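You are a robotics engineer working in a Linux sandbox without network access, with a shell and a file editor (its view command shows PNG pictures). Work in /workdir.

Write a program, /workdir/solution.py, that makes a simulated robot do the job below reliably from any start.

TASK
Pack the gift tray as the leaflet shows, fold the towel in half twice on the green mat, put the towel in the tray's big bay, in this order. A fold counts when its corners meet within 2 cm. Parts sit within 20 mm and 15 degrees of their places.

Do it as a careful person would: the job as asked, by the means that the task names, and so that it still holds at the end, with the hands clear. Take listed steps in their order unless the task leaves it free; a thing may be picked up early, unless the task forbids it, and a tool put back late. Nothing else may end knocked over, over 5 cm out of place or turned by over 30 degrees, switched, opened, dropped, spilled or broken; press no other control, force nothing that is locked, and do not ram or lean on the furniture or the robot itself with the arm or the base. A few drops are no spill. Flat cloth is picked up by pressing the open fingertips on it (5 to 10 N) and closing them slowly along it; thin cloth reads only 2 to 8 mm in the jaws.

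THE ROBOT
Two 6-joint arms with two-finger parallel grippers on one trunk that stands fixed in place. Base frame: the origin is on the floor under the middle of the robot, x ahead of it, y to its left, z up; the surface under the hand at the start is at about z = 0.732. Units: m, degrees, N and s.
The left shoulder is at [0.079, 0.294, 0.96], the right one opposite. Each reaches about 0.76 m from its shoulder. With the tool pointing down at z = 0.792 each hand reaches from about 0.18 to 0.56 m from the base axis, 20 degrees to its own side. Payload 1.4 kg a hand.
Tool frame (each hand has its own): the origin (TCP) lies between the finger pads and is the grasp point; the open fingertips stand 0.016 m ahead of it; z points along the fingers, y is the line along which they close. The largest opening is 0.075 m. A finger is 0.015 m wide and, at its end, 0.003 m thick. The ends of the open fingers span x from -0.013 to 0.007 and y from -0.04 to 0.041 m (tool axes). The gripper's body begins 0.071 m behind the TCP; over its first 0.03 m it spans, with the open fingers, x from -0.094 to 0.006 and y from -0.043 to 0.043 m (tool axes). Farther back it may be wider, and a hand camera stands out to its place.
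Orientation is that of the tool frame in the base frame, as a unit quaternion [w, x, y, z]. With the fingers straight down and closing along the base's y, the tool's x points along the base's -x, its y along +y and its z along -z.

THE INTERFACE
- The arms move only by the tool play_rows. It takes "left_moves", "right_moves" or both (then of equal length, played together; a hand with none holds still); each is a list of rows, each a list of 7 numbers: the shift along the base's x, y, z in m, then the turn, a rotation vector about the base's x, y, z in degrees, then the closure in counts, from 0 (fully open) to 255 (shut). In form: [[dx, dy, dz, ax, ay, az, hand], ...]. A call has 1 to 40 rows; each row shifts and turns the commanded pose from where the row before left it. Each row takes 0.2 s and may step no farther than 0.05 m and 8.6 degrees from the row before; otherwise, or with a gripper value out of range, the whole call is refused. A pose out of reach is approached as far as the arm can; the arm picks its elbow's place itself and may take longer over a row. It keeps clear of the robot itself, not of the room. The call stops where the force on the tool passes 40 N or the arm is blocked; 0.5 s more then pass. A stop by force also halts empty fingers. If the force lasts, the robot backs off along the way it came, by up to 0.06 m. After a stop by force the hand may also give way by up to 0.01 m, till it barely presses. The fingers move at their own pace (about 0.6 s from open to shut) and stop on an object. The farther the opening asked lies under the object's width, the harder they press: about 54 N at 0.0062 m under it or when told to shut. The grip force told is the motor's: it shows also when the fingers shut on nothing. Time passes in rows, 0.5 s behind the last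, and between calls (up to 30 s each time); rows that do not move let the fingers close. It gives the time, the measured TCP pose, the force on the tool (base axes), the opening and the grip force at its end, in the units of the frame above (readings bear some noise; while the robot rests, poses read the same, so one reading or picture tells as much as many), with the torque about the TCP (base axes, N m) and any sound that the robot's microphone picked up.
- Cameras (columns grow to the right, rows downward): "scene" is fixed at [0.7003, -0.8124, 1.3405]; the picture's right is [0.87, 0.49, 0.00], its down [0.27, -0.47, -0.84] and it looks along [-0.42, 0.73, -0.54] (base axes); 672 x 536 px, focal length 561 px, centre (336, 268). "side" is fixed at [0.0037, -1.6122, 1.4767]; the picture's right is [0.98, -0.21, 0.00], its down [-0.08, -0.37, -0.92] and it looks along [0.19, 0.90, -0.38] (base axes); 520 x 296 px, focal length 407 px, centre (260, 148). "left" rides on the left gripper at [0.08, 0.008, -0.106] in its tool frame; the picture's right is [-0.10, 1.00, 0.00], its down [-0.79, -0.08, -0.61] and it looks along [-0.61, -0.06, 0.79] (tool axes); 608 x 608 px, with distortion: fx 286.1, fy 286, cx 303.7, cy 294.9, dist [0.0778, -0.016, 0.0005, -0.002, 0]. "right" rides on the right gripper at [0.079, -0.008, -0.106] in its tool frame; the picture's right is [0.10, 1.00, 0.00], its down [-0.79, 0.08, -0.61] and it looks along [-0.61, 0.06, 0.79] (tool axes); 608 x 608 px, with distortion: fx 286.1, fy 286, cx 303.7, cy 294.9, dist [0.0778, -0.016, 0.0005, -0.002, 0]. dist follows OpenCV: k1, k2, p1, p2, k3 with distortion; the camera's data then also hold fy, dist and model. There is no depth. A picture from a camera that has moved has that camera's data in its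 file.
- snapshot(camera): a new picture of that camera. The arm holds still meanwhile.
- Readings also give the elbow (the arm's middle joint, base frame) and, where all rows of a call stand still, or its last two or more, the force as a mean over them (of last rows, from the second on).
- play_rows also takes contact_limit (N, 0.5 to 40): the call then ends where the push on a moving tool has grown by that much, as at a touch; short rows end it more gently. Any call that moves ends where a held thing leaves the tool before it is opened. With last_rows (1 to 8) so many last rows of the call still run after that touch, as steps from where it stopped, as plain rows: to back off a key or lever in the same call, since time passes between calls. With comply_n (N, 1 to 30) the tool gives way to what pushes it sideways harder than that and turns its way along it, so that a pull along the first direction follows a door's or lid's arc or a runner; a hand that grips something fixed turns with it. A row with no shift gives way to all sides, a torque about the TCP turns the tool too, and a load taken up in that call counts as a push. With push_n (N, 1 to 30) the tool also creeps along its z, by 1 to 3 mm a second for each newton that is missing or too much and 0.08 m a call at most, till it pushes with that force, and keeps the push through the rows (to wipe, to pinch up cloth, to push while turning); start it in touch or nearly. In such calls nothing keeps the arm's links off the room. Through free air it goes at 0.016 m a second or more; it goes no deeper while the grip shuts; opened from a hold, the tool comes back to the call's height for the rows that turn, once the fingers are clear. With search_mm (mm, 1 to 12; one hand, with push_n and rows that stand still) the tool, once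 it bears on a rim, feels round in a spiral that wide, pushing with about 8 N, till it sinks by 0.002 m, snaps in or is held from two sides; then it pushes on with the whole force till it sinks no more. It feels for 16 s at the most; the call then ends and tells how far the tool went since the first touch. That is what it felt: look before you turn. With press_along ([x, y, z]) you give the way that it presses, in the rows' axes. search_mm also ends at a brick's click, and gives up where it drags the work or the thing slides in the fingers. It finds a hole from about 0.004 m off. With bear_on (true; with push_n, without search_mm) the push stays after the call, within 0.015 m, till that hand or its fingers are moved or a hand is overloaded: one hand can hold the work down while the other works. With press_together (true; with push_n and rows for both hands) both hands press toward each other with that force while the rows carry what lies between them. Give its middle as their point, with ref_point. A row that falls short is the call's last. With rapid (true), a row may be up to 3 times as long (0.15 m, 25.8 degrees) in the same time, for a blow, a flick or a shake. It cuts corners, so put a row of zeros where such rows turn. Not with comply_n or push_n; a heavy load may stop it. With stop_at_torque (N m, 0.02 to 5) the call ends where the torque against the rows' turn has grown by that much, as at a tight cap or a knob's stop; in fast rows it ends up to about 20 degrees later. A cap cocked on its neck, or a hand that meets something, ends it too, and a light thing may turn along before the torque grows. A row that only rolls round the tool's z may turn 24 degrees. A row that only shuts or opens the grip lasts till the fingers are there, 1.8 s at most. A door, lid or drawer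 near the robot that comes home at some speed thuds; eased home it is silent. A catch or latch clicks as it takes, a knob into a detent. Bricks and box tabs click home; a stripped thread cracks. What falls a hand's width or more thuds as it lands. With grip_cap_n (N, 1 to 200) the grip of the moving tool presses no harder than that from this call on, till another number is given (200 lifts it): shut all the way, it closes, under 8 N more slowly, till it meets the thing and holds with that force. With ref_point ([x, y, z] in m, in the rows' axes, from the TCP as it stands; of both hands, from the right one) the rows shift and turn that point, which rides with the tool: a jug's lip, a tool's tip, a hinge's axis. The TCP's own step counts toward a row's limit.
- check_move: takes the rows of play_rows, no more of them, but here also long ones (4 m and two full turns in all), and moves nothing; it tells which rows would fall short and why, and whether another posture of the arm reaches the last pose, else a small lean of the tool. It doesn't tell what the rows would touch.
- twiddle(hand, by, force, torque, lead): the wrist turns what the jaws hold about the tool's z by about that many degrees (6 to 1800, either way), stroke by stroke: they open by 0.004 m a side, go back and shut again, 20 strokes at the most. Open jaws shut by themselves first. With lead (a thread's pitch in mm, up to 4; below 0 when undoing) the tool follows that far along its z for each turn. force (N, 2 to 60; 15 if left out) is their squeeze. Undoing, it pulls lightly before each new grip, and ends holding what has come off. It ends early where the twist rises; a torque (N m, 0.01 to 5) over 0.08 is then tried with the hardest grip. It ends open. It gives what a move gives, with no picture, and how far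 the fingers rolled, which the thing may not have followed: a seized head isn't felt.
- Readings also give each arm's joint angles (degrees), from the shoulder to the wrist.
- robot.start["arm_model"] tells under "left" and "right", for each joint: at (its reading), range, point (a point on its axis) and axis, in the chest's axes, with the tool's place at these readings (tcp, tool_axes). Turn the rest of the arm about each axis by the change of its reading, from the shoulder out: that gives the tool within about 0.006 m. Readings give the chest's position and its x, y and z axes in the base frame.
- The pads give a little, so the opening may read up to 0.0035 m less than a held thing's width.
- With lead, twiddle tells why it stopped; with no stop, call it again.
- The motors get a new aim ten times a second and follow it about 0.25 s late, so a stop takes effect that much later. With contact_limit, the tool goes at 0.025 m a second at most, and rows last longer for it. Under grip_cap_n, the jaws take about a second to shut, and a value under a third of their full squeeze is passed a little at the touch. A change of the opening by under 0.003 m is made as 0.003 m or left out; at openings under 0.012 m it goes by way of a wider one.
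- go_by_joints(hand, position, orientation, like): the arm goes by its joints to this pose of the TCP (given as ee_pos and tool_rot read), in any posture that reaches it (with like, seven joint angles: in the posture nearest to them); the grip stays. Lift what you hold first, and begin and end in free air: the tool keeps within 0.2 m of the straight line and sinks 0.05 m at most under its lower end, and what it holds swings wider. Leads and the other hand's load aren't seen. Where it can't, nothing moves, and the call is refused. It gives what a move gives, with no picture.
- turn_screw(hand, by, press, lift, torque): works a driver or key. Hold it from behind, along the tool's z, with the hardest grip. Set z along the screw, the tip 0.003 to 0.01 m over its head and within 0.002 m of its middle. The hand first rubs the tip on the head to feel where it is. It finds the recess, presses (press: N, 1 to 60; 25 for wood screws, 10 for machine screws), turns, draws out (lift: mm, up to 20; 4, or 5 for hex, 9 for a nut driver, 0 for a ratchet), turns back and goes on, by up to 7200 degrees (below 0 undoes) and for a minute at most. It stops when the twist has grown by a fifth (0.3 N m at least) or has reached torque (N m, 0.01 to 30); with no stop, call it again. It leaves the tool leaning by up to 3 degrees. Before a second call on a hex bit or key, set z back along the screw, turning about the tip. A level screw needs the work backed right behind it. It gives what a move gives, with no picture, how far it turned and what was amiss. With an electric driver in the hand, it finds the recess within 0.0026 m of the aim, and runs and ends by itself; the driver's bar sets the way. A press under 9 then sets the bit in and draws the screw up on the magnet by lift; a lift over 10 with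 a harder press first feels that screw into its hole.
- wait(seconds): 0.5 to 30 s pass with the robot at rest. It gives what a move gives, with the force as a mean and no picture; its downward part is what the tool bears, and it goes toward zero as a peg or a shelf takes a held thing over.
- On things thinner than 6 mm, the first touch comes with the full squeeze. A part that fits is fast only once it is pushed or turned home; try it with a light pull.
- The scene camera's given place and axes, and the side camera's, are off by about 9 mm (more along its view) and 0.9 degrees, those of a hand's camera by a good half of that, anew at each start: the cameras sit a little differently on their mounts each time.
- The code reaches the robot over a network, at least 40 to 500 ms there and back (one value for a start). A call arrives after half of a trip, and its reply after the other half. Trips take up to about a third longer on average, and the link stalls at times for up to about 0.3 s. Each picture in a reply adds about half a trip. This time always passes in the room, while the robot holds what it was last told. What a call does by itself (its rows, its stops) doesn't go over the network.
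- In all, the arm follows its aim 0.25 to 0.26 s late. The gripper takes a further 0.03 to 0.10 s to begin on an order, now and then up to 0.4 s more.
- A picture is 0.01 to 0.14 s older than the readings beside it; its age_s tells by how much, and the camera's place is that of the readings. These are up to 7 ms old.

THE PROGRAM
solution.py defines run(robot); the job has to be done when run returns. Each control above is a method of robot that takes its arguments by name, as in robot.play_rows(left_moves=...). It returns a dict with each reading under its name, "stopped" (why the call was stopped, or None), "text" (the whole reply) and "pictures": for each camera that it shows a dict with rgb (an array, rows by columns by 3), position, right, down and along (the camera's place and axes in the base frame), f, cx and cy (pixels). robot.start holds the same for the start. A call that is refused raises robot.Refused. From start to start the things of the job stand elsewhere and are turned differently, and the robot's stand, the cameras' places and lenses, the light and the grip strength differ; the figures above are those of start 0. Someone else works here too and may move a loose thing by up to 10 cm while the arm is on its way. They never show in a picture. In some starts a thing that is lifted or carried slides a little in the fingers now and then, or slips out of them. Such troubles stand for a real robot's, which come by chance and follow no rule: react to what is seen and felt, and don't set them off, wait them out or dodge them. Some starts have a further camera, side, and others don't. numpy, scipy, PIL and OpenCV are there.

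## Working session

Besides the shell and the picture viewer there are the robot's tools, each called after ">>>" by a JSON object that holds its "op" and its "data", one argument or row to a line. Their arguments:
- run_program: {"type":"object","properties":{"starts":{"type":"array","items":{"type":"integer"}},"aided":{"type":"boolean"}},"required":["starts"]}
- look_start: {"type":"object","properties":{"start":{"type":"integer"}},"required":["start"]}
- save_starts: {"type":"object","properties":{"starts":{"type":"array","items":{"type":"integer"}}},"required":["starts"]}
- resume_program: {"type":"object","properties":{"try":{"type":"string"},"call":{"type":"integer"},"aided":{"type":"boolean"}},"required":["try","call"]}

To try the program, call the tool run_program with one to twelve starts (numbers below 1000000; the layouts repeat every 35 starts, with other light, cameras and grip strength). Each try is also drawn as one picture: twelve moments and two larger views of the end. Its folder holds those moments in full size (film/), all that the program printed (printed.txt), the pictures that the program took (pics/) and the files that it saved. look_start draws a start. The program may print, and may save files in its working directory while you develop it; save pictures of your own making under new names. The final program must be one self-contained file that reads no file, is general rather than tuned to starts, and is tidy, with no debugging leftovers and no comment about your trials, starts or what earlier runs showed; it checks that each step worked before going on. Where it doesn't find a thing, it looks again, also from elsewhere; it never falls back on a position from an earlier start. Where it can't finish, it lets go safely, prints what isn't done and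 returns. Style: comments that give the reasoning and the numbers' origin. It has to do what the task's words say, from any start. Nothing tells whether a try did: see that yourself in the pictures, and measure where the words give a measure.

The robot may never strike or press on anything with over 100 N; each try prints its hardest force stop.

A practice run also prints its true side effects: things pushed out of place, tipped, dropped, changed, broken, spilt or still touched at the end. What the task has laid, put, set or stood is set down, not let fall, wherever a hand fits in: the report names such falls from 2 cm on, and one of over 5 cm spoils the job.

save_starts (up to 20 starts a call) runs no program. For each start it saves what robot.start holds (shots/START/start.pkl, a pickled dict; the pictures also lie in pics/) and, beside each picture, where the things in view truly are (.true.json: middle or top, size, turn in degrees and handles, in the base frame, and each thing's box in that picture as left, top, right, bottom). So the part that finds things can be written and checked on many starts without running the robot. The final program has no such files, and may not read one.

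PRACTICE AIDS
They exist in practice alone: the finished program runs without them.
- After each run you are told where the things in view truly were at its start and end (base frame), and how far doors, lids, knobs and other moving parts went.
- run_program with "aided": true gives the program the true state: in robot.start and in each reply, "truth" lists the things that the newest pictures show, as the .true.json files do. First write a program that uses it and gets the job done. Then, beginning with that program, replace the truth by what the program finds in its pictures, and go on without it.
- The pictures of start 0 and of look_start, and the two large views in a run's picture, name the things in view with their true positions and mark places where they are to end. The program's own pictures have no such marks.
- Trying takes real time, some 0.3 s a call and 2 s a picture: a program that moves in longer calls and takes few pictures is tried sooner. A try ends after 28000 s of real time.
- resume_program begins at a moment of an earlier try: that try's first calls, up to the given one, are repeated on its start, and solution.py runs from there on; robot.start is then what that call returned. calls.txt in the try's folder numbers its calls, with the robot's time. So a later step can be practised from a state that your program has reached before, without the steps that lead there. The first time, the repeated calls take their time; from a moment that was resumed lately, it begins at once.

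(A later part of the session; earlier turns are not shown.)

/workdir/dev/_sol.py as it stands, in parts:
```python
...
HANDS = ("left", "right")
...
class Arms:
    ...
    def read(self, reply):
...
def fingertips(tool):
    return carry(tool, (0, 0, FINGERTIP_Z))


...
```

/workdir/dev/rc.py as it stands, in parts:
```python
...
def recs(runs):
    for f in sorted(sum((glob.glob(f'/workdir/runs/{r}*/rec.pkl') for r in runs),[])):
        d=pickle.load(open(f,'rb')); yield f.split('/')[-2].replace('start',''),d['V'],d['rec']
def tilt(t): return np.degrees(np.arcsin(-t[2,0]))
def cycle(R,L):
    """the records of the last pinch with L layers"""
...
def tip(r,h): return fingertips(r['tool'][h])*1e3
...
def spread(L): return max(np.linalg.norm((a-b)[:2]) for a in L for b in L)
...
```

```bash
cd /workdir/dev; cat > t_b4.py <<'EOF'
import sys,io,contextlib
with contextlib.redirect_stdout(io.StringIO()): exec(open('t_b3.py').read())
for h in 'l':
    S=[r for r in rows if r['h']==h]
    for r in sorted(S,key=lambda r:r['inj']):
        print(r['n'],'inj %2.0f need %2.0f d %3.0f w %.1f G %2.0f tilt %2.0f ltilt %2.0f lean %3.0f tr %2.0f resy %3.0f dr %d t %d'%(r['inj'],r['need'],r['need']-r['inj'],r['w'],r['G'],r['tilt'],r['ltilt'],r['lean'],r['track'],r['resy'],r['drawn'],r['tries']),r['V'][:40])
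EOF
python3 t_b4.py 038 039 040 041 042 043 044; cat e12.py e17.py e22.py | head -150
```

```text
038_117 inj  4 need  9 d   5 w 2.3 G 52 tilt  8 ltilt  8 lean -11 tr  8 resy -12 dr 0 t 1 {}
039_145 inj  5 need  5 d   1 w 2.3 G 50 tilt 20 ltilt  8 lean -16 tr  5 resy  -4 dr 0 t 1 {}
044_26 inj  7 need  8 d   1 w 2.2 G 54 tilt 24 ltilt  8 lean -16 tr  5 resy -11 dr 0 t 1 {}
043_7 inj  8 need  4 d  -3 w 2.2 G 52 tilt 24 ltilt  8 lean -16 tr  5 resy -13 dr 0 t 1 {}
044_24 inj  8 need  6 d  -2 w 2.5 G 57 tilt  8 ltilt  8 lean -16 tr  5 resy -10 dr 0 t 1 {}
039_152 inj  8 need 10 d   2 w 2.3 G 52 tilt  8 ltilt  8 lean -11 tr  3 resy -11 dr 0 t 1 {}
040_193 inj  8 need  9 d   1 w 2.4 G 47 tilt 40 ltilt  9 lean -16 tr  4 resy  -5 dr 0 t 1 {}
041_31 inj  8 need  9 d   0 w 2.1 G 52 tilt 28 ltilt  8 lean -15 tr  3 resy -12 dr 0 t 1 {}
039_141 inj  8 need  8 d   0 w 2.3 G 54 tilt 12 ltilt  8 lean -16 tr  3 resy -10 dr 0 t 1 {}
038_123 inj  8 need  7 d  -1 w 5.9 G  8 tilt 40 ltilt  8 lean -16 tr  4 resy  -6 dr 0 t 1 {}
043_36 inj  9 need  8 d  -0 w 2.2 G 54 tilt 12 ltilt  8 lean -16 tr  3 resy -12 dr 0 t 1 {}
040_182 inj  9 need  7 d  -1 w 2.2 G 52 tilt 24 ltilt  8 lean -16 tr  4 resy  -8 dr 0 t 1 {}
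040_180 inj  9 need  6 d  -2 w 2.2 G 50 tilt 20 ltilt  8 lean -16 tr  7 resy  -8 dr 0 t 1 {}
041_29 inj  9 need 11 d   2 w 2.3 G 53 tilt 16 ltilt  8 lean -16 tr  2 resy -16 dr 0 t 1 {}
040_177 inj  9 need 11 d   2 w 2.3 G 54 tilt  8 ltilt  8 lean -15 tr  0 resy -13 dr 0 t 1 {}
042_2 inj  9 need  8 d  -1 w 2.2 G 54 tilt  8 ltilt  8 lean -16 tr  2 resy -12 dr 0 t 1 {}
039_142 inj 10 need 11 d   2 w 2.3 G 54 tilt 12 ltilt  8 lean -16 tr  1 resy -10 dr 0 t 2 {}
041_50 inj 10 need 10 d  -0 w 2.0 G 59 tilt 20 ltilt  8 lean -16 tr  3 resy -13 dr 0 t 1 {}
043_5 inj 10 need  7 d  -3 w 2.3 G 50 tilt 24 ltilt  8 lean -15 tr  4 resy  -8 dr 0 t 1 {}
040_176 inj 10 need  8 d  -2 w 2.6 G 14 tilt 12 ltilt  8 lean -16 tr  2 resy  -8 dr 0 t 1 {}
038_112 inj 10 need  7 d  -3 w 2.2 G 52 tilt 24 ltilt  9 lean -16 tr  6 resy  -5 dr 0 t 1 {}
041_18 inj 10 need 13 d   3 w 2.5 G 50 tilt 32 ltilt  9 lean -15 tr  3 resy -14 dr 0 t 1 {}
040_187 inj 10 need 12 d   2 w 2.5 G 52 tilt  8 ltilt  8 lean -15 tr  1 resy -13 dr 0 t 2 {}
038_107 inj 10 need  8 d  -2 w 2.3 G 54 tilt  8 ltilt  8 lean -16 tr  2 resy -12 dr 0 t 1 {}
038_110 inj 11 need 11 d   1 w 2.7 G 50 tilt 20 ltilt  8 lean -15 tr  3 resy  -8 dr 0 t 1 {}
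043_33 inj 11 need  5 d  -6 w 2.3 G 58 tilt  8 ltilt  8 lean  -0 tr  1 resy -14 dr 1 t 1 {}
042_8 inj 11 need  7 d  -5 w 2.4 G 60 tilt  8 ltilt  8 lean  -6 tr  1 resy -12 dr 1 t 1 {}
043_6 inj 11 need  9 d  -3 w 2.7 G 52 tilt  8 ltilt  9 lean -15 tr  1 resy -18 dr 0 t 2 {}
042_34 inj 12 need  6 d  -6 w 2.2 G 56 tilt  8 ltilt  8 lean  -1 tr  1 resy -10 dr 1 t 1 {}
042_1 inj 12 need 15 d   3 w 2.6 G 54 tilt 12 ltilt  8 lean -16 tr  1 resy -13 dr 0 t 2 {}
044_13 inj 12 need 28 d  16 w 2.3 G 56 tilt 28 ltilt  8 lean -16 tr  6 resy -15 dr 0 t 1 {}
042_3 inj 12 need 14 d   2 w 2.6 G 51 tilt  8 ltilt  8 lean -11 tr  1 resy -17 dr 1 t 1 {}
044_12 inj 12 need 11 d  -1 w 2.3 G 52 tilt  8 ltilt  8 lean -16 tr  2 resy -12 dr 1 t 1 {}
043_11 inj 12 need  9 d  -3 w 3.4 G  6 tilt  8 ltilt  8 lean  10 tr  1 resy -12 dr 1 t 1 {}
044_10 inj 13 need 18 d   5 w 2.8 G 54 tilt 16 ltilt  8 lean -16 tr  1 resy -14 dr 0 t 2 {}
039_159 inj 13 need 11 d  -2 w 2.2 G 59 tilt 40 ltilt  8 lean -12 tr  2 resy  -7 dr 0 t 1 {}
038_124 inj 13 need  9 d  -4 w 2.0 G 60 tilt 40 ltilt  8 lean -12 tr  2 resy  -6 dr 0 t 1 {}
038_106 inj 14 need 16 d   2 w 2.4 G 54 tilt 12 ltilt  9 lean -16 tr  2 resy -13 dr 0 t 1 {}
039_158 inj 17 need 29 d  13 w 3.2 G 50 tilt 40 ltilt  9 lean -16 tr  3 resy -15 dr 0 t 1 {}
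041_21 inj 17 need 23 d   6 w 4.4 G  6 tilt 44 ltilt  8 lean -13 tr  2 resy -17 dr 0 t 1 {}
044_25 inj 18 need 30 d  13 w 2.6 G 58 tilt 32 ltilt  9 lean -15 tr  6 resy -14 dr 0 t 1 {}
044_39 inj 18 need 30 d  13 w 3.2 G 50 tilt 24 ltilt  8 lean -16 tr  2 resy -12 dr 0 t 1 {}
039_161 inj 18 need 20 d   2 w 2.6 G 50 tilt 40 ltilt  8 lean -13 tr  5 resy  -7 dr 0 t 1 {}
039_147 inj 20 need 25 d   5 w 3.5 G 52 tilt 24 ltilt  9 lean -16 tr  3 resy -10 dr 0 t 1 {}
040_194 inj 22 need 14 d  -7 w 2.5 G 60 tilt 40 ltilt  8 lean -13 tr  5 resy  -8 dr 0 t 1 {}
041_52 inj 23 need 26 d   4 w 2.8 G 57 tilt  8 ltilt  8 lean -16 tr  0 resy -14 dr 0 t 1 {}
044_9 inj 24 need 38 d  14 w 2.9 G 59 tilt  8 ltilt  8 lean -11 tr  3 resy -16 dr 0 t 1 {}
042_11 inj 26 need 10 d -16 w 4.7 G  9 tilt  8 ltilt  8 lean  -5 tr -0 resy  -6 dr 1 t 2 {}
043_34 inj 27 need 30 d   3 w 3.6 G 56 tilt  8 ltilt  8 lean  -6 tr  1 resy -14 dr 1 t 3 {}
def mm(arms,p): return (carry(inverse(arms.calibration.mat),p)*1e3).round(1).tolist()
def tcorners(tap,arms,label='',snap=False):
    if snap and 'towel' in tap.T: tap.snapshot('scene')
    if 'towel' not in tap.T: return np.zeros((4,3))
    t=tap.T['towel']; G=gauge(arms,tap.T); c=carry(G,np.array(t.get('own_corners') or t['corners']))
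    L=carry(inverse(arms.calibration.mat),c)*1e3; d=lambda i,j:(L[i]-L[j])[:2].round().astype(int).tolist()
    out('TOWEL',label,L.round().astype(int).tolist(),'c1-c0',d(1,0),'c2-c3',d(2,3),'c2-c0',d(2,0),'c3-c0',d(3,0))
    return L
def flat_spread(L): return round(max(np.linalg.norm((a-b)[:2]) for a in L for b in L))
def _meas(T,a,r,t):
    f=inverse(T.arms.calibration.mat)@T.frame; out('MEASURED',T.layers,(f[:2,3]*1e3).round(),round(yaw_of(f),1),[mm(T.arms,c)[:2] for c in T.corners.values()]); tcorners(T.arms.robot,T.arms,'m%d'%T.layers)
    T.arms.robot.log[-1].update(towel=(T.layers,T.frame,T.half))
spy(Towel,'measure',_meas)
def _pinch(T,a,r,t):
    out('PINCH' if r else '!PINCH FAILED',T.layers,[T.arms.opening[h] for h in a[2]],r and {h:round(p.inset*1e3,1) for h,p in r.items()},'corners',[mm(T.arms,T.corner(a[0],al))[:2] for al in a[1].values()])
spy(Towel,'pinch',_pinch)
spy(Towel,'left_behind',lambda T,a,r,t:r and out('!LEFT BEHIND'))
def _pose(T,a,r,t,n):
    R=(r[0] if isinstance(r,tuple) else r); out(n,a[0] if isinstance(a[0],str) else '',mm(T.arms,carry(R,(0,0,.016))),'z',R[:3,2].round(2),'y',R[:3,1].round(2),r[1] if isinstance(r,tuple) else '')
for _n in ('pinch_pose','landing_pose','hanging_pose'): spy(Towel,_n,lambda T,a,r,t,_n=_n:_pose(T,a,r,t,_n))
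_look=Scene.look
def _tl(s,h):
    v=_look(s,h)
    if getattr(s,'tw',0) and s.arms.opening[h]<.015: tcorners(s.arms.robot,s.arms,'held'); out('  tip',mm(s.arms,carry(v.tool,(0,0,.016))))
    return v
Scene.look=_tl
_grip=Arms.grip
def _tg(s,hands,opening,rows=1,**o):
    rel=rows==4 and opening>.04 and 'towel' in s.robot.T and getattr(s,'tw',0)
    if rel:
        for h in hands: s.picture(h)
        tcorners(s.robot,s,'landed'); out('  LANDED',{h:mm(s,carry(s.tool(h),(0,0,.016))) for h in hands})
    return _grip(s,hands,opening,rows,**o)
Arms.grip=_tg
def variant(options):
    import os,random; v=random.Random(os.urandom(8)).choice(options); out('VARIANT',v); print('V',v,end=' '); return v
def towel_part(tap,sc):
    arms=sc.arms; sc.tw=arms.tw=1; T=Towel(sc); T.measure(); checkpoint(tap,T)
    T.fold(FAR,{'right':RIGHT,'left':LEFT},range(0,50,5),.055,{'right':.012*RIGHT,'left':.003*RIGHT}); checkpoint(tap,T); L=tcorners(tap,arms); print('F1',(L[1]-L[0])[:2].round(),(L[2]-L[3])[:2].round(),end=' ')
    T.fold(LEFT,{'left':NEAR},[0],.08,{'left':.001*RIGHT}); checkpoint(tap,T); L=tcorners(tap,arms); print('F2',(L[1:]-L[0])[:,:2].round().astype(int).tolist(),flat_spread(L),end=' ')
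    globals()['PEEL']=variant((0.,.05,.09)); T.stow(); sc.look_at(carry(arms.calibration.tray,(0,.09,0)),.28,steep=True); L=tcorners(tap,arms,'stowed'); print('S',(L[1:]-L[0])[:,:2].round().astype(int).tolist(),flat_spread(L))
    for h in HANDS: sc.go(h,PARKED[h])
def experiment(tap,arms):
    sc=Scene(arms); sc.explore(); towel_part(tap,sc)
# towel only, with structured records
import random,os
R=random.Random(os.urandom(8)); REC=[]
def local(arms,F): return inverse(arms.calibration.mat)@F
def rec(kind,T,hands=(),snap=False,**k):
    arms=T.arms; tap=arms.robot
    if snap:
        for h in hands: T.scene.look(h)
    t=tap.T.get('towel'); c=None if t is None else carry(inverse(arms.calibration.mat)@gauge(arms,tap.T),np.array(t.get('own_corners') or t['corners']))
    REC.append(dict(kind=kind,n=tap.n,layers=T.layers,truth=c,frame=local(arms,T.frame),seen={w:carry(inverse(arms.calibration.mat),p) for w,p in T.corners.items()},
        tool={h:local(arms,arms.tool(h)) for h in hands},w={h:arms.opening[h] for h in hands},G={h:arms.squeeze[h] for h in hands},F={h:arms.force[h] for h in hands},J={h:arms.joints[h] for h in hands},mat=arms.calibration.mat,tray=arms.calibration.tray,**k))
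    pickle.dump(dict(rec=REC,V=VAR),open('rec.pkl','wb'))
TW=[]; VAR={}
spy(Towel,'__init__',lambda T,a,r,t:TW.append(T))
spy(Towel,'measure',lambda T,a,r,t:rec('measured',T))
spy(Towel,'pinch',lambda T,a,r,t:rec('pinched',T,list(a[2]),snap=bool(r),ok=r and {h:(p.inset,carry(inverse(T.arms.calibration.mat),max(p.track,key=lambda q:q[0]))) for h,p in r.items()},planned={h:local(T.arms,p) for h,p in a[2].items()}))
spy(Towel,'let_go',lambda T,a,r,t:rec('left',T,list(a[0]),planned={h:local(T.arms,p) for h,p in a[0].items()}))
spy(Towel,'stow',lambda T,a,r,t:rec('stowed',T))
_send=Arms.send
def _s(s,poses,openings,**o):
    hs=list(poses); last=openings[hs[0]][-1]; T=TW and TW[-1].frame is not None and TW[-1]
    shut=T and last==0 and s.opening[hs[0]]>.025; opens=T and last>0 and s.asked_opening[hs[0]]==0
    if shut: rec('pressed',T,hs)
    if opens: rec('landed',T,hs,snap=True)
    r=_send(s,poses,openings,**o)
    if shut: rec('shut',T,hs,stopped=r)
    if opens: rec('opened',T,hs)
    return r
Arms.send=_s
def _f1(T,a,r,t): L=tcorners(T.arms.robot,T.arms); out('F1',(L[1]-L[0])[:2].round(),(L[2]-L[3])[:2].round())
def _f2(T,a,r,t): L=tcorners(T.arms.robot,T.arms); out('F2',(L[1:]-L[0])[:,:2].round().astype(int).tolist(),flat_spread(L))
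def _st(T,a,r,t): L=tcorners(T.arms.robot,T.arms); out('FS',(L[1:]-L[0])[:,:2].round().astype(int).tolist(),flat_spread(L))
spy(Towel,'fold_first',_f1); spy(Towel,'fold_second',_f2); spy(Towel,'stow',_st)
def choose(): pass
def experiment(tap,arms):
    choose(); out('VARIANT',VAR); sc=Scene(arms); sc.explore(); T=Towel(sc); checkpoint(tap,T)
    T.fold_first(); T.fold_second(); T.stow(); withdraw(sc)
# whole job with structured records (after e17.py)
import resource
SC=[]
spy(Scene,'__init__',lambda s,a,r,t:SC.append(s))
def rss(): return resource.getrusage(resource.RUSAGE_SELF).ru_maxrss//1024
spy(Towel,'draw',lambda T,a,r,t:r is a[0] or (out('DRAWN',T.layers,[(mm(T.arms,fingertips(a[0][h]))[:2],mm(T.arms,fingertips(r[h]))[:2]) for h in r]),rec('drawn',T,list(r),snap=True)))
def experiment(tap,arms):
    choose(); out('VARIANT',VAR)
    try: real_run(tap)
    except Exception: out(traceback.format_exc()); print(traceback.format_exc()[-300:])
    out('RSS',rss()); tap.snapshot('scene'); sc=SC[0]; txt=[]
    for p in sc.parts:
        F,t=part_truth(tap,sc.arms,p)
        if F is not None: F=inverse(sc.arms.calibration.tray)@F; txt+=[p.name,((F[:2,3]-p.place)*1e3).round(),round(yaw_of(F))]
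    out('PARTS',*txt); return sc.arms
```

```bash
cd /workdir/dev; cat > t_b5.py <<'EOF'
from rc import *
for n,V,R in recs(sys.argv[1:]):
    c=cycle(R,1)
    if not c: continue
    h='left'
    s=n+' '
    for k in('pressed','shut','pinched','landed','opened','left'):
        r=c[k]; p=tip(r,h)
        if k in('pinched','landed'): s+='| %s tip %s c2-tip %s '%(k[:4],p.round().astype(int).tolist(),(r['truth'][2]*1e3-p).round().astype(int).tolist())
    A=tip(c['landed'],h); s+='| opened %s left %s fin %s'%((tip(c['opened'],h)-A).round().astype(int).tolist(),(tip(c['left'],h)-A).round().astype(int).tolist(),(c['after']['truth'][2]*1e3-A).round().astype(int).tolist())
    print(s,'n',c['landed']['n'])
EOF
python3 t_b5.py 043 044 039_start158 041_start21 039_start161 040_start194
```

```text
039_158 | pinc tip [111, 164, 19] c2-tip [2, 23, 5] | land tip [-113, 139, 14] c2-tip [-10, 18, 16] | opened [-10, 18, -8] left [-13, 23, 56] fin [-33, 28, -4] n 67
039_161 | pinc tip [115, 159, 18] c2-tip [-3, 21, 8] | land tip [-102, 140, 13] c2-tip [-5, 21, 16] | opened [-12, 12, -7] left [-19, 16, 54] fin [-25, 34, -1] n 72
040_194 | pinc tip [116, 160, 17] c2-tip [-1, 23, 6] | land tip [-98, 141, 13] c2-tip [-3, 26, 4] | opened [-12, 8, -7] left [-17, 11, 59] fin [-17, 31, -4] n 65
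041_21 | pinc tip [113, 162, 19] c2-tip [-2, 20, 8] | land tip [-112, 133, 11] c2-tip [-9, 17, 14] | opened [-6, 4, -4] left [-8, 6, 59] fin [-22, 29, 0] n 335
043_11 | pinc tip [114, 166, 21] c2-tip [2, 29, -1] | land tip [-104, 138, 10] c2-tip [-3, 29, -2] | opened [-3, 0, 0] left [-6, 2, 67] fin [-1, 29, -1] n 316
043_33 | pinc tip [116, 162, 18] c2-tip [5, 31, -1] | land tip [-102, 140, 11] c2-tip [-3, 28, -2] | opened [-1, 2, -1] left [-3, 3, 67] fin [-4, 28, -2] n 432
043_34 | pinc tip [127, 162, 23] c2-tip [-8, 26, 9] | land tip [-70, 143, 12] c2-tip [-16, 22, 10] | opened [-1, 6, -1] left [-4, 9, 65] fin [-29, 30, 1] n 383
043_36 | pinc tip [114, 166, 15] c2-tip [4, 27, 0] | land tip [-126, 139, 12] c2-tip [-5, 29, 3] | opened [-4, 5, -3] left [-7, 7, 63] fin [-10, 29, 1] n 326
043_5 | pinc tip [118, 162, 12] c2-tip [3, 29, 0] | land tip [-121, 137, 12] c2-tip [-4, 30, 7] | opened [-9, 7, -4] left [-11, 9, 62] fin [-11, 34, 0] n 322
043_6 | pinc tip [131, 162, 17] c2-tip [-1, 28, -1] | land tip [-108, 144, 11] c2-tip [-2, 28, -4] | opened [-1, 2, -1] left [-5, 5, 65] fin [-8, 25, -2] n 352
043_7 | pinc tip [113, 166, 17] c2-tip [-5, 23, 3] | land tip [-125, 137, 13] c2-tip [-3, 30, 1] | opened [-9, 7, -5] left [-12, 9, 61] fin [-8, 29, -1] n 334
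044_10 | pinc tip [128, 163, 19] c2-tip [2, 28, 9] | land tip [-103, 142, 12] c2-tip [-6, 29, 15] | opened [-1, 6, 0] left [-3, 9, 66] fin [-15, 27, 1] n 348
044_12 | pinc tip [113, 167, 19] c2-tip [5, 27, -2] | land tip [-110, 144, 11] c2-tip [-10, 23, 1] | opened [-5, 2, -2] left [-9, 3, 65] fin [-12, 25, 1] n 318
044_13 | pinc tip [112, 160, 24] c2-tip [1, 27, 1] | land tip [-118, 139, 13] c2-tip [3, 24, 14] | opened [-14, 12, -8] left [-18, 16, 58] fin [-34, 25, -4] n 347
044_24 | pinc tip [115, 165, 16] c2-tip [5, 28, 0] | land tip [-122, 141, 11] c2-tip [-3, 29, -2] | opened [-9, 3, -3] left [-10, 4, 64] fin [-10, 29, -2] n 323
044_25 | pinc tip [115, 161, 19] c2-tip [-4, 24, 12] | land tip [-103, 134, 13] c2-tip [-5, 23, 17] | opened [-14, 15, -8] left [-20, 21, 56] fin [-35, 35, -1] n 324
044_26 | pinc tip [114, 164, 9] c2-tip [-2, 26, 5] | land tip [-123, 138, 12] c2-tip [-7, 29, 2] | opened [-11, 8, -6] left [-13, 8, 61] fin [-11, 31, -2] n 326
044_39 | pinc tip [112, 164, 22] c2-tip [-5, 27, 13] | land tip [-105, 141, 11] c2-tip [-14, 18, 17] | opened [-1, 4, -1] left [-3, 8, 64] fin [-30, 28, 0] n 316
044_9 | pinc tip [113, 167, 18] c2-tip [0, 23, 13] | land tip [-93, 143, 11] c2-tip [3, 22, 16] | opened [-5, 6, -3] left [-9, 8, 63] fin [-39, 23, 3] n 311
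```

```bash
cd /workdir; cat src/e_arms.py
```

```text
# ---------------------------------------------------------------------------------------------
# Moving the arms
# ---------------------------------------------------------------------------------------------

ROW_SHIFT, ROW_TURN = 0.040, 7.0     # per row at full pace, safely under 0.05 m and 8.6 degrees
STRETCHED_ELBOW = 50.0
HOLDING = 3.0                        # N of grip; open jaws read under 1
TRAVEL_MARGIN = 0.010                # the hand trails its path by about this much at full pace


def joint_line(*corners):
    """Joint angles along straight lines between the corners, at most 2 degrees apart."""
    return np.vstack([np.linspace(a, b, 2 + int(np.abs(b - a).max() / 2))
                      for a, b in zip(corners, corners[1:])])


def pose_line(*corners):
    """Poses along straight lines between the corners, at most 8 mm and 3 degrees apart."""
    poses = [corners[0]]
    for a, b in zip(corners, corners[1:]):
        distance, angle = gap(a, b)
        count = 1 + int(max(distance / 0.008, angle / 3))
        poses += [blend(a, b, k / count) for k in range(1, count + 1)]
    return poses


class Arms:
    """Both arms, commanded in true coordinates.

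    Every move is reckoned from where the readings put the arm, so errors of tracking never add up.
    """

    def __init__(self, robot):
        self.robot = robot
        self.calibration = Calibration()
        self.joints, self.opening, self.squeeze, self.force = {}, {}, {}, {}
        self.slack = {hand: np.zeros(6) for hand in HANDS}
        self.asked_opening = {hand: OPEN for hand in HANDS}
        self.gains = {hand: np.ones(3) for hand in HANDS}      # each camera's white balance
        self.read(robot.start)

    def read(self, reply):
        for hand in HANDS:
            joints = np.delete(reply[hand + "_joint angles"], 2)
            moved = joints - self.joints.get(hand, joints)
            self.slack[hand] = np.where(abs(moved) > 0.25, -BACKLASH * np.sign(moved), self.slack[hand])
            self.joints[hand] = joints
            self.opening[hand] = reply[hand + "_gripper_width"]
            self.squeeze[hand] = reply[hand + "_grasp_force"]
            self.force[hand] = np.array(reply[hand + "_contact_force"])

    def tool(self, hand):
        return self.calibration.true_tool(hand, self.joints[hand], self.slack[hand])

    def reach(self, hand, tools, room=1.0):
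        """The joint angles along a run of tool poses; None if the arm cannot follow it."""
        path = []
        for tool in tools:
            joints = self.calibration.joints_for(hand, tool)
            if joint_room(joints) < room or (path and np.abs(joints - path[-1]).max() > 60):
                return None
            path.append(joints)

    def above(self, hand, tool, height):
        """The pose that much higher, drawn in a little if the arm is at full stretch; else None."""
        inward = unit((ARM_BASE[hand] - tool[:3, 3]) * (1, 1, 0))
        poses = (shifted(tool, height * UP + pull * inward) for pull in np.arange(0, 0.005 + abs(height) / 3, 0.003))
        return next((lifted for lifted in poses if self.reach(hand, [lifted]) is not None), None)

    def headroom(self, hand, joints, space, margin, opening, load=(), mind_other_arm=True):
        """How far the arm, and a load given in tool axes, stay above things within the margin."""
        tool = self.calibration.true_tool(hand, joints)
        links = carry(tool @ inverse(arm_chain(hand, joints)[0]), link_points(hand, joints))
        own = np.vstack([hand_points(round(opening, 3)), np.reshape(load, (-1, 3))])
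        points = np.vstack([carry(tool, own), links])
        low, high = OTHER_ARM[hand]
        if mind_other_arm and ((points > low) & (points < high)).all(1).any():
            return -1.0
        return space.headroom(points, margin)

    def is_free(self, hand, path, space, opening, load=()):
        """Whether a path keeps its distance, which may shrink within 6 degrees of its ends.

        It may begin in the room kept for the other arm, since the robot itself keeps the two apart.
        """
        from_start = np.abs(path - path[0]).max(1)
        from_ends = np.minimum(from_start, np.abs(path - path[-1]).max(1))
        for k in np.argsort(np.arange(len(path)) % 5, kind="stable"):     # coarse first
            margin = TRAVEL_MARGIN if from_ends[k] > 6 else 0.0
            if from_ends[k] <= 1:
                continue
            if self.headroom(hand, path[k], space, margin, opening, load, from_start[k] > 8) < margin:
                return False
        return True

    def send(self, poses, openings, **options):
        """Play rows through the given poses (as the robot reads them); tells why it stopped."""
        rows = {}
        for hand, run in poses.items():
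            closures = np.interp(openings[hand], (0, OPEN), (255, 0))
            rows[hand] = [[*map(float, b[:3, 3] - a[:3, 3]),
                           *map(float, rotation_vector(b[:3, :3] @ a[:3, :3].T)), round(closure)]
                          for a, b, closure in zip(run, run[1:], map(float, closures))]
            self.asked_opening[hand] = openings[hand][-1]
        for first in range(0, max(map(len, rows.values())), 40):
            reply = self.robot.play_rows(
                **{hand + "_moves": rows[hand][first:first + 40] for hand in rows}, **options)
            self.read(reply)
            if reply["stopped"]:
                return reply["stopped"]
        return None

    def follow(self, paths, pace=1.0, opening=None, **options):
        """Follow joint paths of equal length, starting and ending gently."""
        paths = {hand: np.vstack([self.joints[hand], path]) for hand, path in paths.items()}
        steps = []
        for hand, path in paths.items():
            poses = [arm_chain(hand, joints)[0] for joints in path]
            gaps = np.array([gap(a, b) for a, b in zip(poses, poses[1:])])
            steps.append((gaps / (ROW_SHIFT, ROW_TURN)).max(1) / pace + 1e-9)
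        progress = np.r_[0, np.max(steps, axis=0).cumsum()]
        # A row at the end lets the arm come to rest; stretched out, it swings for a second more.
        stretched = min(path[-1, 2] for path in paths.values()) < STRETCHED_ELBOW
        rows = np.r_[0, 0.5, np.ones(int(progress[-1])), 0.5, np.zeros(6 if stretched else 1)].cumsum()
        rows *= progress[-1] / rows[-1]
        poses, openings = {}, {}
        for hand, path in paths.items():
            joints = np.array([np.interp(rows, progress, column) for column in path.T]).T
            poses[hand] = [arm_chain(hand, row)[0] for row in joints]
            openings[hand] = [self.asked_opening[hand] if opening is None else opening] * (len(rows) - 1)
        return self.send(poses, openings, **options)

    def move(self, runs, pace=0.5, **options):
        """Take each tool in a straight line through its poses; tells why it stopped."""
        count = max(len(pose_line(self.tool(hand), run[0])) for hand, run in runs.items())
        paths = {}
        for hand, run in runs.items():
            lead_in = [blend(self.tool(hand), run[0], k / count) for k in range(1, count)]
            paths[hand] = self.reach(hand, lead_in + list(run), room=-3.0)
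            if paths[hand] is None:
                raise Trouble(f"the {hand} arm cannot reach where it should go")
        return self.follow(paths, pace, **options)

    def arrive(self, hand, goal, strokes=3):
        """Go slowly to a pose near things; tells whether nothing kept the tool from getting there.

        Friction leaves a stroke up to 5 mm off, with the arm stretched up to 15 mm, so more strokes
        follow. A stroke that ends much farther off has met something.
        """
        stretched = int(self.joints[hand][2] < STRETCHED_ELBOW)
        limit = 0.020 if stretched else 0.012
        for _ in range(strokes + stretched):
            distance, angle = gap(self.tool(hand), goal)
            if distance < 0.15 * limit and angle < 1.5:
                break
            if self.move({hand: [goal]}, pace=0.2) or gap(self.tool(hand), goal)[0] > limit:
                return False
        return self.tool(hand)[2, 3] - goal[2, 3] < limit / 2

    def rise(self, hand, height, pace=0.3):
        """Lift or lower the hand, as far as it can be; tells why it stopped."""
        tools = [self.above(hand, self.tool(hand), step) for step in np.linspace(0, height, 7)[1:]]
        tools = [tool for tool in tools if tool is not None]
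        return self.move({hand: tools}, pace) if tools else None

    def grip(self, hands, opening, rows=1, **options):
        """Change the opening over a number of rows while the hands stand still."""
        return self.send({hand: [np.eye(4)] * (rows + 1) for hand in hands},
                         {hand: np.linspace(self.asked_opening[hand], opening, rows + 1)[1:]
                          for hand in hands}, **options)

    def rest(self):
        self.read(self.robot.wait(seconds=1.0))

    def route(self, hand, goal, space, opening):
        """A free joint path to the goal: straight if possible, else with the arm drawn up and aside."""
        start = self.joints[hand]

        def aside(joints, up, out=0, swing=0):
            joints = joints + up * np.array([0, -1, 0.3, 0.4, 0, 0]) + (swing, out, -out, 0, 0, 0)
            return np.clip(joints, JOINT_RANGE[:, 0] + 2, JOINT_RANGE[:, 1] - 2)

        steps = sorted(itertools.product((8, 16, 0, 28), (0, 12, 24, -12), (0, 8, 20, -10)), key=np.linalg.norm)
        detours = [[aside((start + goal) / 2, up)] for up in (0, 8, 16)]
        detours += [[aside(start, *step), aside(goal, *step)] for step in steps]
        detours += [[aside(start, *step), PARKED[hand], aside(goal, *step)] for step in steps]
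        paths = (joint_line(start, *detour, goal) for detour in detours)
        return next((path for path in paths if self.is_free(hand, path, space, opening)), None)

    def travel(self, hand, goal, space, opening=OPEN):
        """Take the empty hand through free air to these joint angles."""
        if np.abs(goal - self.joints[hand]).max() < 1 and abs(opening - self.opening[hand]) < 0.004:
            return
        for _ in range(2):
            path = self.route(hand, goal, space, max(opening, self.opening[hand]))
            if path is None:
                raise Trouble(f"the {hand} arm finds no free way")
            stopped = self.follow({hand: path}, opening=opening)
            if not stopped and gap(self.tool(hand), self.calibration.true_tool(hand, goal))[0] < 0.02:
                return
        raise Trouble(f"the {hand} arm was stopped on its way")

    def picture(self, hand):
        view = View(self.robot.snapshot(camera=hand)["pictures"][hand], hand, self.joints[hand],
                    self.slack[hand], self.opening[hand])
        return self.prepare(view)

    def prepare(self, view):
        view.classify(self.gains[view.hand])
        view.mask_hand(self.calibration.mount(view.hand))
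        self.calibration.locate(view)
        return view


def posture(hand, x, y, z, heading, tilt, bank):
    return solve_arm(hand, pose((x, y, z), tool_axes(heading, tilt, bank)))


# Out of the other arm's way and high above everything, in front of the own shoulder.
PARKED = {"left": posture("left", 0.29, 0.31, 0.97, 0, 5, 0),
          "right": posture("right", 0.28, -0.42, 0.97, -25, 5, 0)}


def parking_box(hand):
    """The corners of a box around the parked hand and its wrist, with 2 cm to spare."""
    points = np.vstack([carry(arm_chain(hand, PARKED[hand])[0], hand_points(OPEN)), link_points(hand, PARKED[hand])])
    return points.min(0) - 0.02, points.max(0) + 0.02


OTHER_ARM = {"left": parking_box("right"), "right": parking_box("left")}

# Where the arms look from before anything is known (x, y, z, heading, tilt, bank): high and near
# the robot. Together these views cover the table and turn every joint both ways.
SURVEY = {"left": [(0.42, 0.30, 1.02, 25, 25, 0), (0.44, 0.20, 1.00, -10, 25, 0),
                   (0.48, 0.29, 0.93, -35, 15, -10), (0.45, 0.06, 0.86, -65, 25, -20),
                   (0.23, 0.03, 0.87, -10, 15, -10), (0.34, 0.20, 1.00, -45, 40, 5),
                   (0.23, 0.23, 0.87, 5, -25, -20), (0.30, 0.26, 0.97, 30, 0, 0)],
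          "right": [(0.42, -0.15, 1.00, 10, 25, 0), (0.46, 0.00, 0.98, 95, 35, 0),
                    (0.32, -0.21, 0.92, 95, 10, -30), (0.34, -0.33, 0.87, 70, 30, 15),
                    (0.42, -0.54, 0.90, 35, 15, 0), (0.40, -0.42, 1.00, -15, 20, 0),
                    (0.30, -0.24, 0.88, -65, -5, 30)]}
```

```bash
cd /workdir/dev; cat > t_b6.py <<'EOF'
from rc import *
I=lambda v:' '.join('%3d'%x for x in np.round(v))
rows=[]
for n,V,R in recs(sys.argv[1:]):
    c=cycle(R,1)
    if not c or 'opened' not in c: continue
    sep=lambda k:np.linalg.norm((tip(c[k],'left')-tip(c[k],'right'))[:2])
    pl={h:fingertips(c['left']['planned'][h])*1e3 for h in HANDS}; ps=np.linalg.norm((pl['left']-pl['right'])[:2])
    fin=c['after']['truth']*1e3
    s='%-8s tilt %2.0f %2.0f sep pr %3.0f pin %+3.0f plan %+3.0f land %+3.0f open %+3.0f'%(n,tilt(c['pressed']['tool']['left']),tilt(c['pressed']['tool']['right']),sep('pressed'),sep('pinched')-sep('pressed'),ps-sep('pressed'),sep('landed')-sep('pressed'),sep('opened')-sep('pressed'))
    for h,(b,t) in zip(('left','right'),((3,2),(0,1))):
        s+=' | %s err %s jump %s Fy %3.0f res %s'%(h[0],I(tip(c['landed'],h)-pl[h]),I(tip(c['opened'],h)-tip(c['landed'],h)),c['landed']['F'][h][1]-c['opened']['F'][h][1],I((fin[t]-fin[b])[:2]))
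    rows.append((ps-sep('pressed'),s))
for _,s in sorted(rows): print(s)
EOF
python3 t_b6.py 040 041 042 043 044
```

```text
041_31   tilt 28 32 sep pr 317 pin  -3 plan  -3 land  -5 open  +7 | l err   3  -1   1 jump  -5   5  -4 Fy   1 res  -2 -12 | r err   2   1   0 jump  -5  -7  -2 Fy   0 res  -3  -7
041_21   tilt 44 45 sep pr 311 pin  -0 plan  -2 land  -2 open  +7 | l err   2   0   0 jump  -6   4  -4 Fy  -0 res -11 -17 | r err   2   0   1 jump  -6  -5  -3 Fy  -0 res  -1  -8
041_18   tilt 32 32 sep pr 316 pin  -4 plan  -1 land  -4 open +14 | l err   3  -3   1 jump  -9  12  -4 Fy  -2 res  -6 -14 | r err   2   0   1 jump  -7  -6  -2 Fy   1 res  -3  -5
041_52   tilt  8  8 sep pr 320 pin  +1 plan  +0 land  -2 open  +6 | l err   0  -1   0 jump   0   2   0 Fy   1 res -11 -14 | r err   2   1   1 jump  -3  -5  -1 Fy  -1 res   0  -5
041_50   tilt 20 32 sep pr 315 pin  -2 plan  +0 land  -0 open  +8 | l err   3  -1   1 jump  -7   5  -4 Fy   1 res  -3 -13 | r err   1   0   1 jump  -5  -4  -1 Fy   1 res  -2  -4
043_7    tilt 24 32 sep pr 316 pin  +1 plan  +1 land  -0 open +12 | l err   5  -1   2 jump  -9   7  -5 Fy   0 res   4 -13 | r err   2   0   0 jump  -6  -5  -3 Fy   2 res  -1  -9
041_0    tilt  8  8 sep pr 317 pin  +4 plan  +1 land  -0 open  +5 | l err   1   1   1 jump -12   1   7 Fy   2 res -12 -15 | r err   2   2  -1 jump -10  -5   0 Fy   1 res  -6  -7
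040_194  tilt 40 45 sep pr 312 pin  -1 plan  +1 land  -2 open +18 | l err   5   0   2 jump -12   8  -7 Fy  -2 res   3  -8 | r err   2   3   1 jump  -8 -12  -5 Fy   2 res   1   0
040_182  tilt 24 28 sep pr 318 pin  +1 plan  +1 land  -1 open +13 | l err   4  -2   2 jump  -8   8  -6 Fy  -1 res   1  -8 | r err  -1   0  -1 jump  -3  -6  -1 Fy   5 res  -7  -4
043_5    tilt 24 36 sep pr 315 pin  -5 plan  +2 land  -3 open +16 | l err   4  -1   1 jump  -9   7  -4 Fy  -1 res   2  -8 | r err   3   3   1 jump  -7 -11  -4 Fy   2 res  -1  -5
044_9    tilt  8  8 sep pr 320 pin  +1 plan  +2 land  -1 open +11 | l err   3  -2   0 jump  -5   6  -3 Fy  -0 res -10 -16 | r err   0   1   1 jump  -5  -7  -2 Fy   1 res  -6  -3
041_29   tilt 16 36 sep pr 314 pin  +1 plan  +2 land  -1 open  +9 | l err   2  -2   1 jump  -4   4  -3 Fy   1 res  -4 -16 | r err   1   1   0 jump  -2  -6  -1 Fy   1 res  -2  -9
044_25   tilt 32 32 sep pr 313 pin  -5 plan  +2 land  -4 open +19 | l err   6  -5   3 jump -14  15  -8 Fy  -2 res -13 -14 | r err   3   0   1 jump  -8  -7  -4 Fy   1 res  -2  -4
041_11   tilt  8  8 sep pr 317 pin  +1 plan  +2 land  -1 open +13 | l err   1   0   1 jump  -9   7   8 Fy  -1 res -25 -16 | r err   1   3   0 jump  -8  -7   2 Fy  -0 res  -5  -9
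044_13   tilt 28 28 sep pr 316 pin  -4 plan  +2 land  -1 open +22 | l err   6  -2   2 jump -14  12  -8 Fy  -3 res -16 -15 | r err   2   1   1 jump  -5 -11  -1 Fy   4 res  -8   3
044_12   tilt  8 32 sep pr 318 pin  +3 plan  +2 land  +2 open +14 | l err   2   1   0 jump  -5   2  -2 Fy  -0 res   1 -12 | r err   1   1   0 jump  -3 -10  -3 Fy   1 res   3  -8
040_175  tilt  8  8 sep pr 318 pin  +0 plan  +3 land  +0 open +11 | l err  -2   1   1 jump -10   2   8 Fy   2 res -16 -13 | r err   4   4   0 jump -15  -9   0 Fy   2 res  -4  -7
040_177  tilt  8 24 sep pr 314 pin  +0 plan  +3 land  +1 open  +8 | l err   0  -1   0 jump   0   3  -1 Fy   2 res  -3 -13 | r err   1   0   0 jump  -1  -3  -1 Fy   0 res  -2  -5
042_8    tilt  8  8 sep pr 317 pin  +3 plan  +3 land  +1 open  +5 | l err   1  -1   0 jump   0   0   0 Fy   0 res   4 -12 | r err   1   1   0 jump  -4  -3  -1 Fy  -0 res  -4  -7
044_26   tilt 24 36 sep pr 314 pin  -4 plan  +3 land  -1 open +16 | l err   5  -2   1 jump -11   8  -6 Fy   0 res   2 -11 | r err   4   2   1 jump  -5  -9  -2 Fy  -1 res  -2  -7
043_36   tilt 12  8 sep pr 317 pin  +4 plan  +3 land  +0 open  +9 | l err   3  -2   1 jump  -4   5  -3 Fy   1 res   0 -12 | r err   3   1   0 jump  -7  -4  -3 Fy  -1 res  -3  -7
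042_0    tilt  8  8 sep pr 317 pin  +3 plan  +3 land  +2 open  +6 | l err   0   0   0 jump -11   2   8 Fy   2 res  -8 -13 | r err   1   1   0 jump  -5  -2   0 Fy  -0 res  -5  -9
042_2    tilt  8 24 sep pr 317 pin  +0 plan  +3 land  +0 open  +7 | l err   2  -1   0 jump  -2   2  -1 Fy  -1 res   0 -12 | r err   1   2   0 jump  -3  -5  -2 Fy   2 res  -4  -8
040_193  tilt 40 32 sep pr 316 pin  -1 plan  +3 land  -1 open +18 | l err   4  -3   2 jump  -6  10  -8 Fy   2 res  -1  -5 | r err   2   1   1 jump  -6  -9  -1 Fy   2 res  -7   3
040_180  tilt 20 37 sep pr 313 pin  -2 plan  +4 land  +0 open +21 | l err   7  -1   2 jump -15   7  -6 Fy   0 res   2  -8 | r err   1   2   0 jump  -6 -14  -3 Fy   3 res  -2  -7
044_39   tilt 24  8 sep pr 317 pin  +1 plan  +4 land  +1 open +13 | l err   2  -1   1 jump  -1   4  -1 Fy   1 res  -6 -12 | r err   2   2   0 jump  -6  -8  -2 Fy   2 res  -6  -2
043_11   tilt  8  8 sep pr 315 pin  +6 plan  +4 land  +2 open +10 | l err   1   1  -1 jump  -3   0   0 Fy  -0 res   2 -12 | r err   4   2   0 jump  -8  -8  -3 Fy   0 res   0  -8
042_3    tilt  8 12 sep pr 316 pin  +3 plan  +4 land  +3 open +16 | l err   1   0   0 jump  -3   2  -1 Fy  -1 res  -3 -17 | r err   1   1   1 jump  -3 -11  -1 Fy   1 res  -2 -10
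040_176  tilt 12  8 sep pr 316 pin  +1 plan  +4 land  +2 open  +9 | l err   2   0   1 jump   1  -1   1 Fy   4 res   1  -8 | r err   3   2   0 jump  -9  -8  -3 Fy   1 res   1  -6
040_209  tilt  8 -12 sep pr 323 pin  +3 plan  +4 land  +2 open  +6 | l err   1   0   1 jump  -9   0   6 Fy   0 res  -3 -13 | r err   2   2   0 jump  -6  -3  -2 Fy   2 res  -4  -5
042_34   tilt  8 -12 sep pr 322 pin  +4 plan  +4 land  +0 open  +7 | l err   1  -1   0 jump  -1   1  -2 Fy   3 res   5 -10 | r err   3   3   0 jump  -3  -5  -1 Fy   3 res   0  -2
044_24   tilt  8 36 sep pr 315 pin  -0 plan  +4 land  +2 open +17 | l err   5  -1   1 jump  -9   3  -3 Fy   2 res   4 -10 | r err   1   2   0 jump  -4 -11  -3 Fy   1 res  -4  -7
043_33   tilt  8 16 sep pr 314 pin  -3 plan  +4 land  +3 open +11 | l err   1   0   0 jump  -1   2  -1 Fy   0 res   5 -14 | r err   0   1   0 jump  -1  -7  -2 Fy   3 res  -4  -8
040_178  tilt  8 12 sep pr 314 pin  -3 plan  +5 land  +1 open +20 | l err  -1   0   1 jump -10   2   8 Fy   0 res -20 -19 | r err   1   5   0 jump -10 -18   0 Fy   4 res  -6 -11
042_11   tilt  8  8 sep pr 312 pin  +5 plan  +5 land  +5 open +11 | l err   0   1  -1 jump   0   0   0 Fy  -2 res  15  -6 | r err   1   2   0 jump  -4  -7  -1 Fy  -1 res  -2  -3
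043_6    tilt  8  8 sep pr 312 pin  +6 plan  +8 land  +7 open +11 | l err   1  -1   1 jump  -1   2  -1 Fy  -2 res   0 -18 | r err   0  -1   0 jump   0  -1   0 Fy  -0 res  -3  -7
040_187  tilt  8 32 sep pr 312 pin  -1 plan  +8 land  +6 open +15 | l err   1   0   0 jump   2  -1   1 Fy   3 res  -3 -13 | r err   1   1   1 jump  -4  -9  -3 Fy   3 res  -6  -8
044_10   tilt 16  8 sep pr 313 pin  +4 plan  +8 land  +4 open +16 | l err   1  -3   1 jump  -1   6   0 Fy   0 res  -1 -14 | r err   0   1   0 jump  -1  -5  -1 Fy  -1 res  -5  -9
043_34   tilt  8 -12 sep pr 314 pin  +4 plan  +9 land  +5 open +20 | l err   1  -2   1 jump  -1   6  -1 Fy   1 res  -4 -14 | r err   2   2   1 jump  -9  -9  -3 Fy  -1 res  -1  -3
042_1    tilt 12  8 sep pr 311 pin  +4 plan  +9 land  +6 open +18 | l err   1  -1   0 jump  -2   6  -1 Fy   0 res  -4 -13 | r err   3   2   1 jump  -5  -6  -2 Fy   2 res   3  -7
```

```bash
cd /workdir/dev; cat > t_b7.py <<'EOF'
from rc import *
I=lambda v:' '.join('%3d'%x for x in np.round(v))
for L,h in((2,'left'),(4,'right')):
  for n,V,R in recs(sys.argv[1:]):
    c=cycle(R,L)
    if not c or 'opened' not in c: continue
    pl=fingertips(c['left']['planned'][h])*1e3; fin=c['after']['truth']*1e3; ini=c['measured']['truth']*1e3; lan=c['landed']['truth']*1e3
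    print(L,'%-8s'%n,'err',I(tip(c['landed'],h)-pl),'jump',I(tip(c['opened'],h)-tip(c['landed'],h)),'| landed',*[I((lan[k]-lan[0])[:2])+';' for k in(1,2,3)],'| fin',*[I((fin[k]-fin[0])[:2])+';' for k in(1,2,3)],'S0 %2d S %2d'%(spread(ini),spread(fin)),'tilt %2.0f %2.0f'%(tilt(c['pressed']['tool'][h]),tilt(c['landed']['tool'][h])))
EOF
python3 t_b7.py 042 043 044
```

```text
2 042_0    err   0   3   0 jump   2  -3  -1 | landed  -4  -6; -11   7;   7  41; | fin  -4  -6; -10  -5;   0   0; S0 389 S 11 tilt -12  0
2 042_1    err   1   2  -1 jump   0  -3  -1 | landed   4  -6;   4   4;  11  36; | fin   4  -6;   2  -6;   6  -4; S0 389 S  7 tilt  8  0
2 042_11   err   1   1   1 jump   0  -2  -1 | landed  -1  -2;  12  16;   7  44; | fin  -1  -2;   7  -4;  -3  -1; S0 384 S 10 tilt  4  4
2 042_2    err   1   2  -1 jump  -1  -3  -2 | landed  -4  -6;  -6   3;   5  41; | fin  -5  -6;  -8  -4;  -7  -5; S0 389 S  8 tilt  8  8
2 042_3    err   1   3   1 jump   1  -3  -2 | landed  -2  -8;  -5   9;  10  42; | fin  -2  -8;  -6   1;  -2  -3; S0 393 S  9 tilt  9  8
2 042_34   err   0   1   0 jump   0  -1  -1 | landed  -1  -1;   2   7;   6  44; | fin  -1  -1;   0  -4;  -6   3; S0 384 S  9 tilt  0 -0
2 042_8    err   0   2   0 jump   0  -1  -2 | landed  -4  -5;  -4   8;   5  45; | fin  -3  -4;  -3  -3;  -6  -1; S0 389 S  6 tilt  5 -0
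2 043_11   err   0   3   1 jump   0  -5  -2 | landed   0  -6;  -3   5;  12  45; | fin   0  -6;  -6  -1;  -4  -1; S0 390 S  7 tilt -4 -0
2 043_33   err   1   1   1 jump  -1  -3  -1 | landed  -5  -6;  -3   2;   5  42; | fin  -5  -6;  -8  -3;  -9  -2; S0 390 S  9 tilt -0  4
2 043_34   err   1   2  -1 jump   0  -1  -1 | landed  -1  -3;   0   5;  16  44; | fin  -1  -3;  -1  -3;   1   0; S0 384 S  3 tilt  4  0
2 043_36   err   1   3  -1 jump   0  -2   0 | landed  -2  -5;   9   5;  18  45; | fin  -3  -5;   6  -4;   6  -1; S0 389 S  9 tilt  8  0
2 043_5    err   2   2   1 jump   0  -3  -2 | landed  -1  -3;   1  12;   7  47; | fin  -1  -2;   0  -3;  -2   3; S0 386 S  6 tilt  8  8
2 043_6    err   2   3   0 jump   0  -4  -1 | landed  -3  -6;  -3   7;   8  42; | fin  -3  -6;  -5   3;  -4  -5; S0 391 S  9 tilt  8  8
2 043_7    err   1   3   1 jump   0  -4  -4 | landed  -1  -6;   6   0;   7  41; | fin  -1  -7;   3  -5;  -3  -7; S0 391 S  7 tilt  8  8
2 044_10   err   1   0  -1 jump  -1  -1  -1 | landed  -5  -5;  -1   1;  10  44; | fin  -5  -6;  -5  -4;  -5  -2; S0 390 S  7 tilt  8  4
2 044_12   err   1   2  -1 jump  -1  -1  -2 | landed   2  -6;   2   1;   9  43; | fin   3  -6;   0  -4;  -3  -3; S0 390 S  6 tilt  8  8
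2 044_13   err   0   3   1 jump   2  -6  -1 | landed  -8   3;  -1  10;  17  43; | fin  -8   2;  -2   1;  12   1; S0 381 S 20 tilt  8  8
2 044_24   err   1   3   0 jump   0  -1  -2 | landed  -4  -5;  -2   7;   4  47; | fin  -4  -5;  -4  -1;  -8   1; S0 389 S  8 tilt  8  8
2 044_25   err   1   2   0 jump   0  -3  -1 | landed  -2  -3;   3   4;  22  37; | fin  -2  -4;   3  -5;  15  -2; S0 387 S 17 tilt  8  8
2 044_26   err   1   1   0 jump   0  -2  -2 | landed  -3  -4;  -3   3;  16  46; | fin  -3  -4;  -3  -4;  -4  -2; S0 389 S  5 tilt  8  8
2 044_39   err   1   2   0 jump   0  -2  -2 | landed  -6  -1;   4   8;  13  38; | fin  -6  -2;   4  -4;   9  -1; S0 384 S 15 tilt  8  4
2 044_9    err   1   1   1 jump   0  -2  -1 | landed  -7  -2;  -5   8;   9  36; | fin  -7  -2;  -6   0;   4  -1; S0 384 S 11 tilt  8  4
4 042_0    err   1  -1   0 jump  -8   2  -1 | landed   5  -3;   7 -15;  -9 -24; | fin  11  -5;   5 -15;  -2 -15; S0 11 S 16 tilt -16  5
4 042_1    err   2  -2   0 jump -10   1  -1 | landed   1   4;   1   0; -11   2; | fin  11  11;   4   5;  -5  -1; S0  7 S 19 tilt -0  5
4 042_11   err   2   1   0 jump -10  -1   0 | landed   3  -3;   3   6;   9  -7; | fin  13  13;   8  12;  -3  -3; S0 10 S 22 tilt -0  5
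4 042_2    err   2   0  -1 jump  -9   0   0 | landed   7   6;   8  -2;  -8  -4; | fin  12  -1;   7  -3;   1  -5; S0  8 S 12 tilt  8  5
4 042_3    err   2   1   0 jump  -7  -1   0 | landed  -4 -10; -11 -17;  -9 -11; | fin  10   2;   2  -4;   0  -4; S0  9 S 11 tilt  8  5
4 042_34   err   2   0   0 jump  -6  -1   0 | landed   9   0;  10  -1;   9 -16; | fin   9   3;   4  -6;  -8 -19; S0  9 S 27 tilt -8  5
4 042_8    err   1  -2   0 jump  -7   1   1 | landed   7  -9;   9  -9;  -5 -26; | fin  12   4;   7   1;  -1  -9; S0  6 S 18 tilt -4  5
4 043_11   err   2   1   0 jump  -8  -1   0 | landed  -9  -3;  -2  -5; -17  -6; | fin   9   5;   5  -1;  -1  -4; S0  7 S 13 tilt -1 -3
4 043_33   err   1   0   0 jump -10  -2  -1 | landed   6 -10;   8  -6;   5 -13; | fin  11   5;   7   3;   0  -4; S0  9 S 14 tilt -0 -3
4 043_34   err   2   1   0 jump  -8  -1   0 | landed  -1   0;   1   4; -20  -1; | fin   9   5;   8   3;   0   2; S0  3 S 10 tilt  0 -3
4 043_36   err   2  -1   1 jump  -9   0  -2 | landed   6   1;  -2   7;  -5   6; | fin   8   1;   4  11;  -2   7; S0  9 S 11 tilt -0 -3
4 043_5    err   2   1   0 jump  -8  -1  -1 | landed   4   3;   3   4; -21   7; | fin   7   2;   4   4;  -3   0; S0  6 S 10 tilt  8  5
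4 043_6    err   2   1  -1 jump  -8   1   1 | landed  -2  -7; -10 -21;  -6 -20; | fin  11   6;   5   3;   5  -1; S0  9 S 12 tilt  8  5
4 043_7    err   1   0   1 jump  -6   0   0 | landed   3   1;   3   6; -21   6; | fin  10   3;   5   5;   3   0; S0  7 S 10 tilt  8  5
4 044_10   err   1  -1  -1 jump  -7   0   0 | landed   6   3;   8   0;  -8  -1; | fin  14   3;   9   3;   3  -5; S0  7 S 14 tilt  0 -3
4 044_12   err   1   2   0 jump  -7  -2   0 | landed   3   7;   2   2;  -6  -2; | fin   9   6;   9   4;   5  -2; S0  6 S 10 tilt  8  5
4 044_13   err   0   1  -1 jump  -6  -1   1 | landed   7  -5;  -1  -2; -14  10; | fin   8  -2;  -3   2;  -5  12; S0 20 S 19 tilt  8  5
4 044_24   err   1   0   0 jump -10  -1   0 | landed   3  -3;   5  -3; -11 -12; | fin  11   3;   1  -4;  -5 -14; S0  8 S 23 tilt  8  5
4 044_25   err   2   1  -1 jump  -8   0  -1 | landed   4   3;   0   4; -13  16; | fin  11   3;   6   9;   1  18; S0 17 S 18 tilt  8  5
4 044_26   err   2   0   0 jump  -9  -2   0 | landed  -1 -12;   2  -6; -21  -9; | fin  12   3;   9   5;   3  -1; S0  5 S 12 tilt  8  5
4 044_39   err   2   0   0 jump  -6   0   0 | landed   0 -16; -10 -14; -15 -10; | fin  11   0;   9  10;   2  11; S0 15 S 14 tilt  4  1
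4 044_9    err   2   0  -1 jump  -7  -1   0 | landed   0 -12;   4  -5; -24  -2; | fin  11  -1;   5   2;   1   5; S0 11 S 11 tilt  3  1
```

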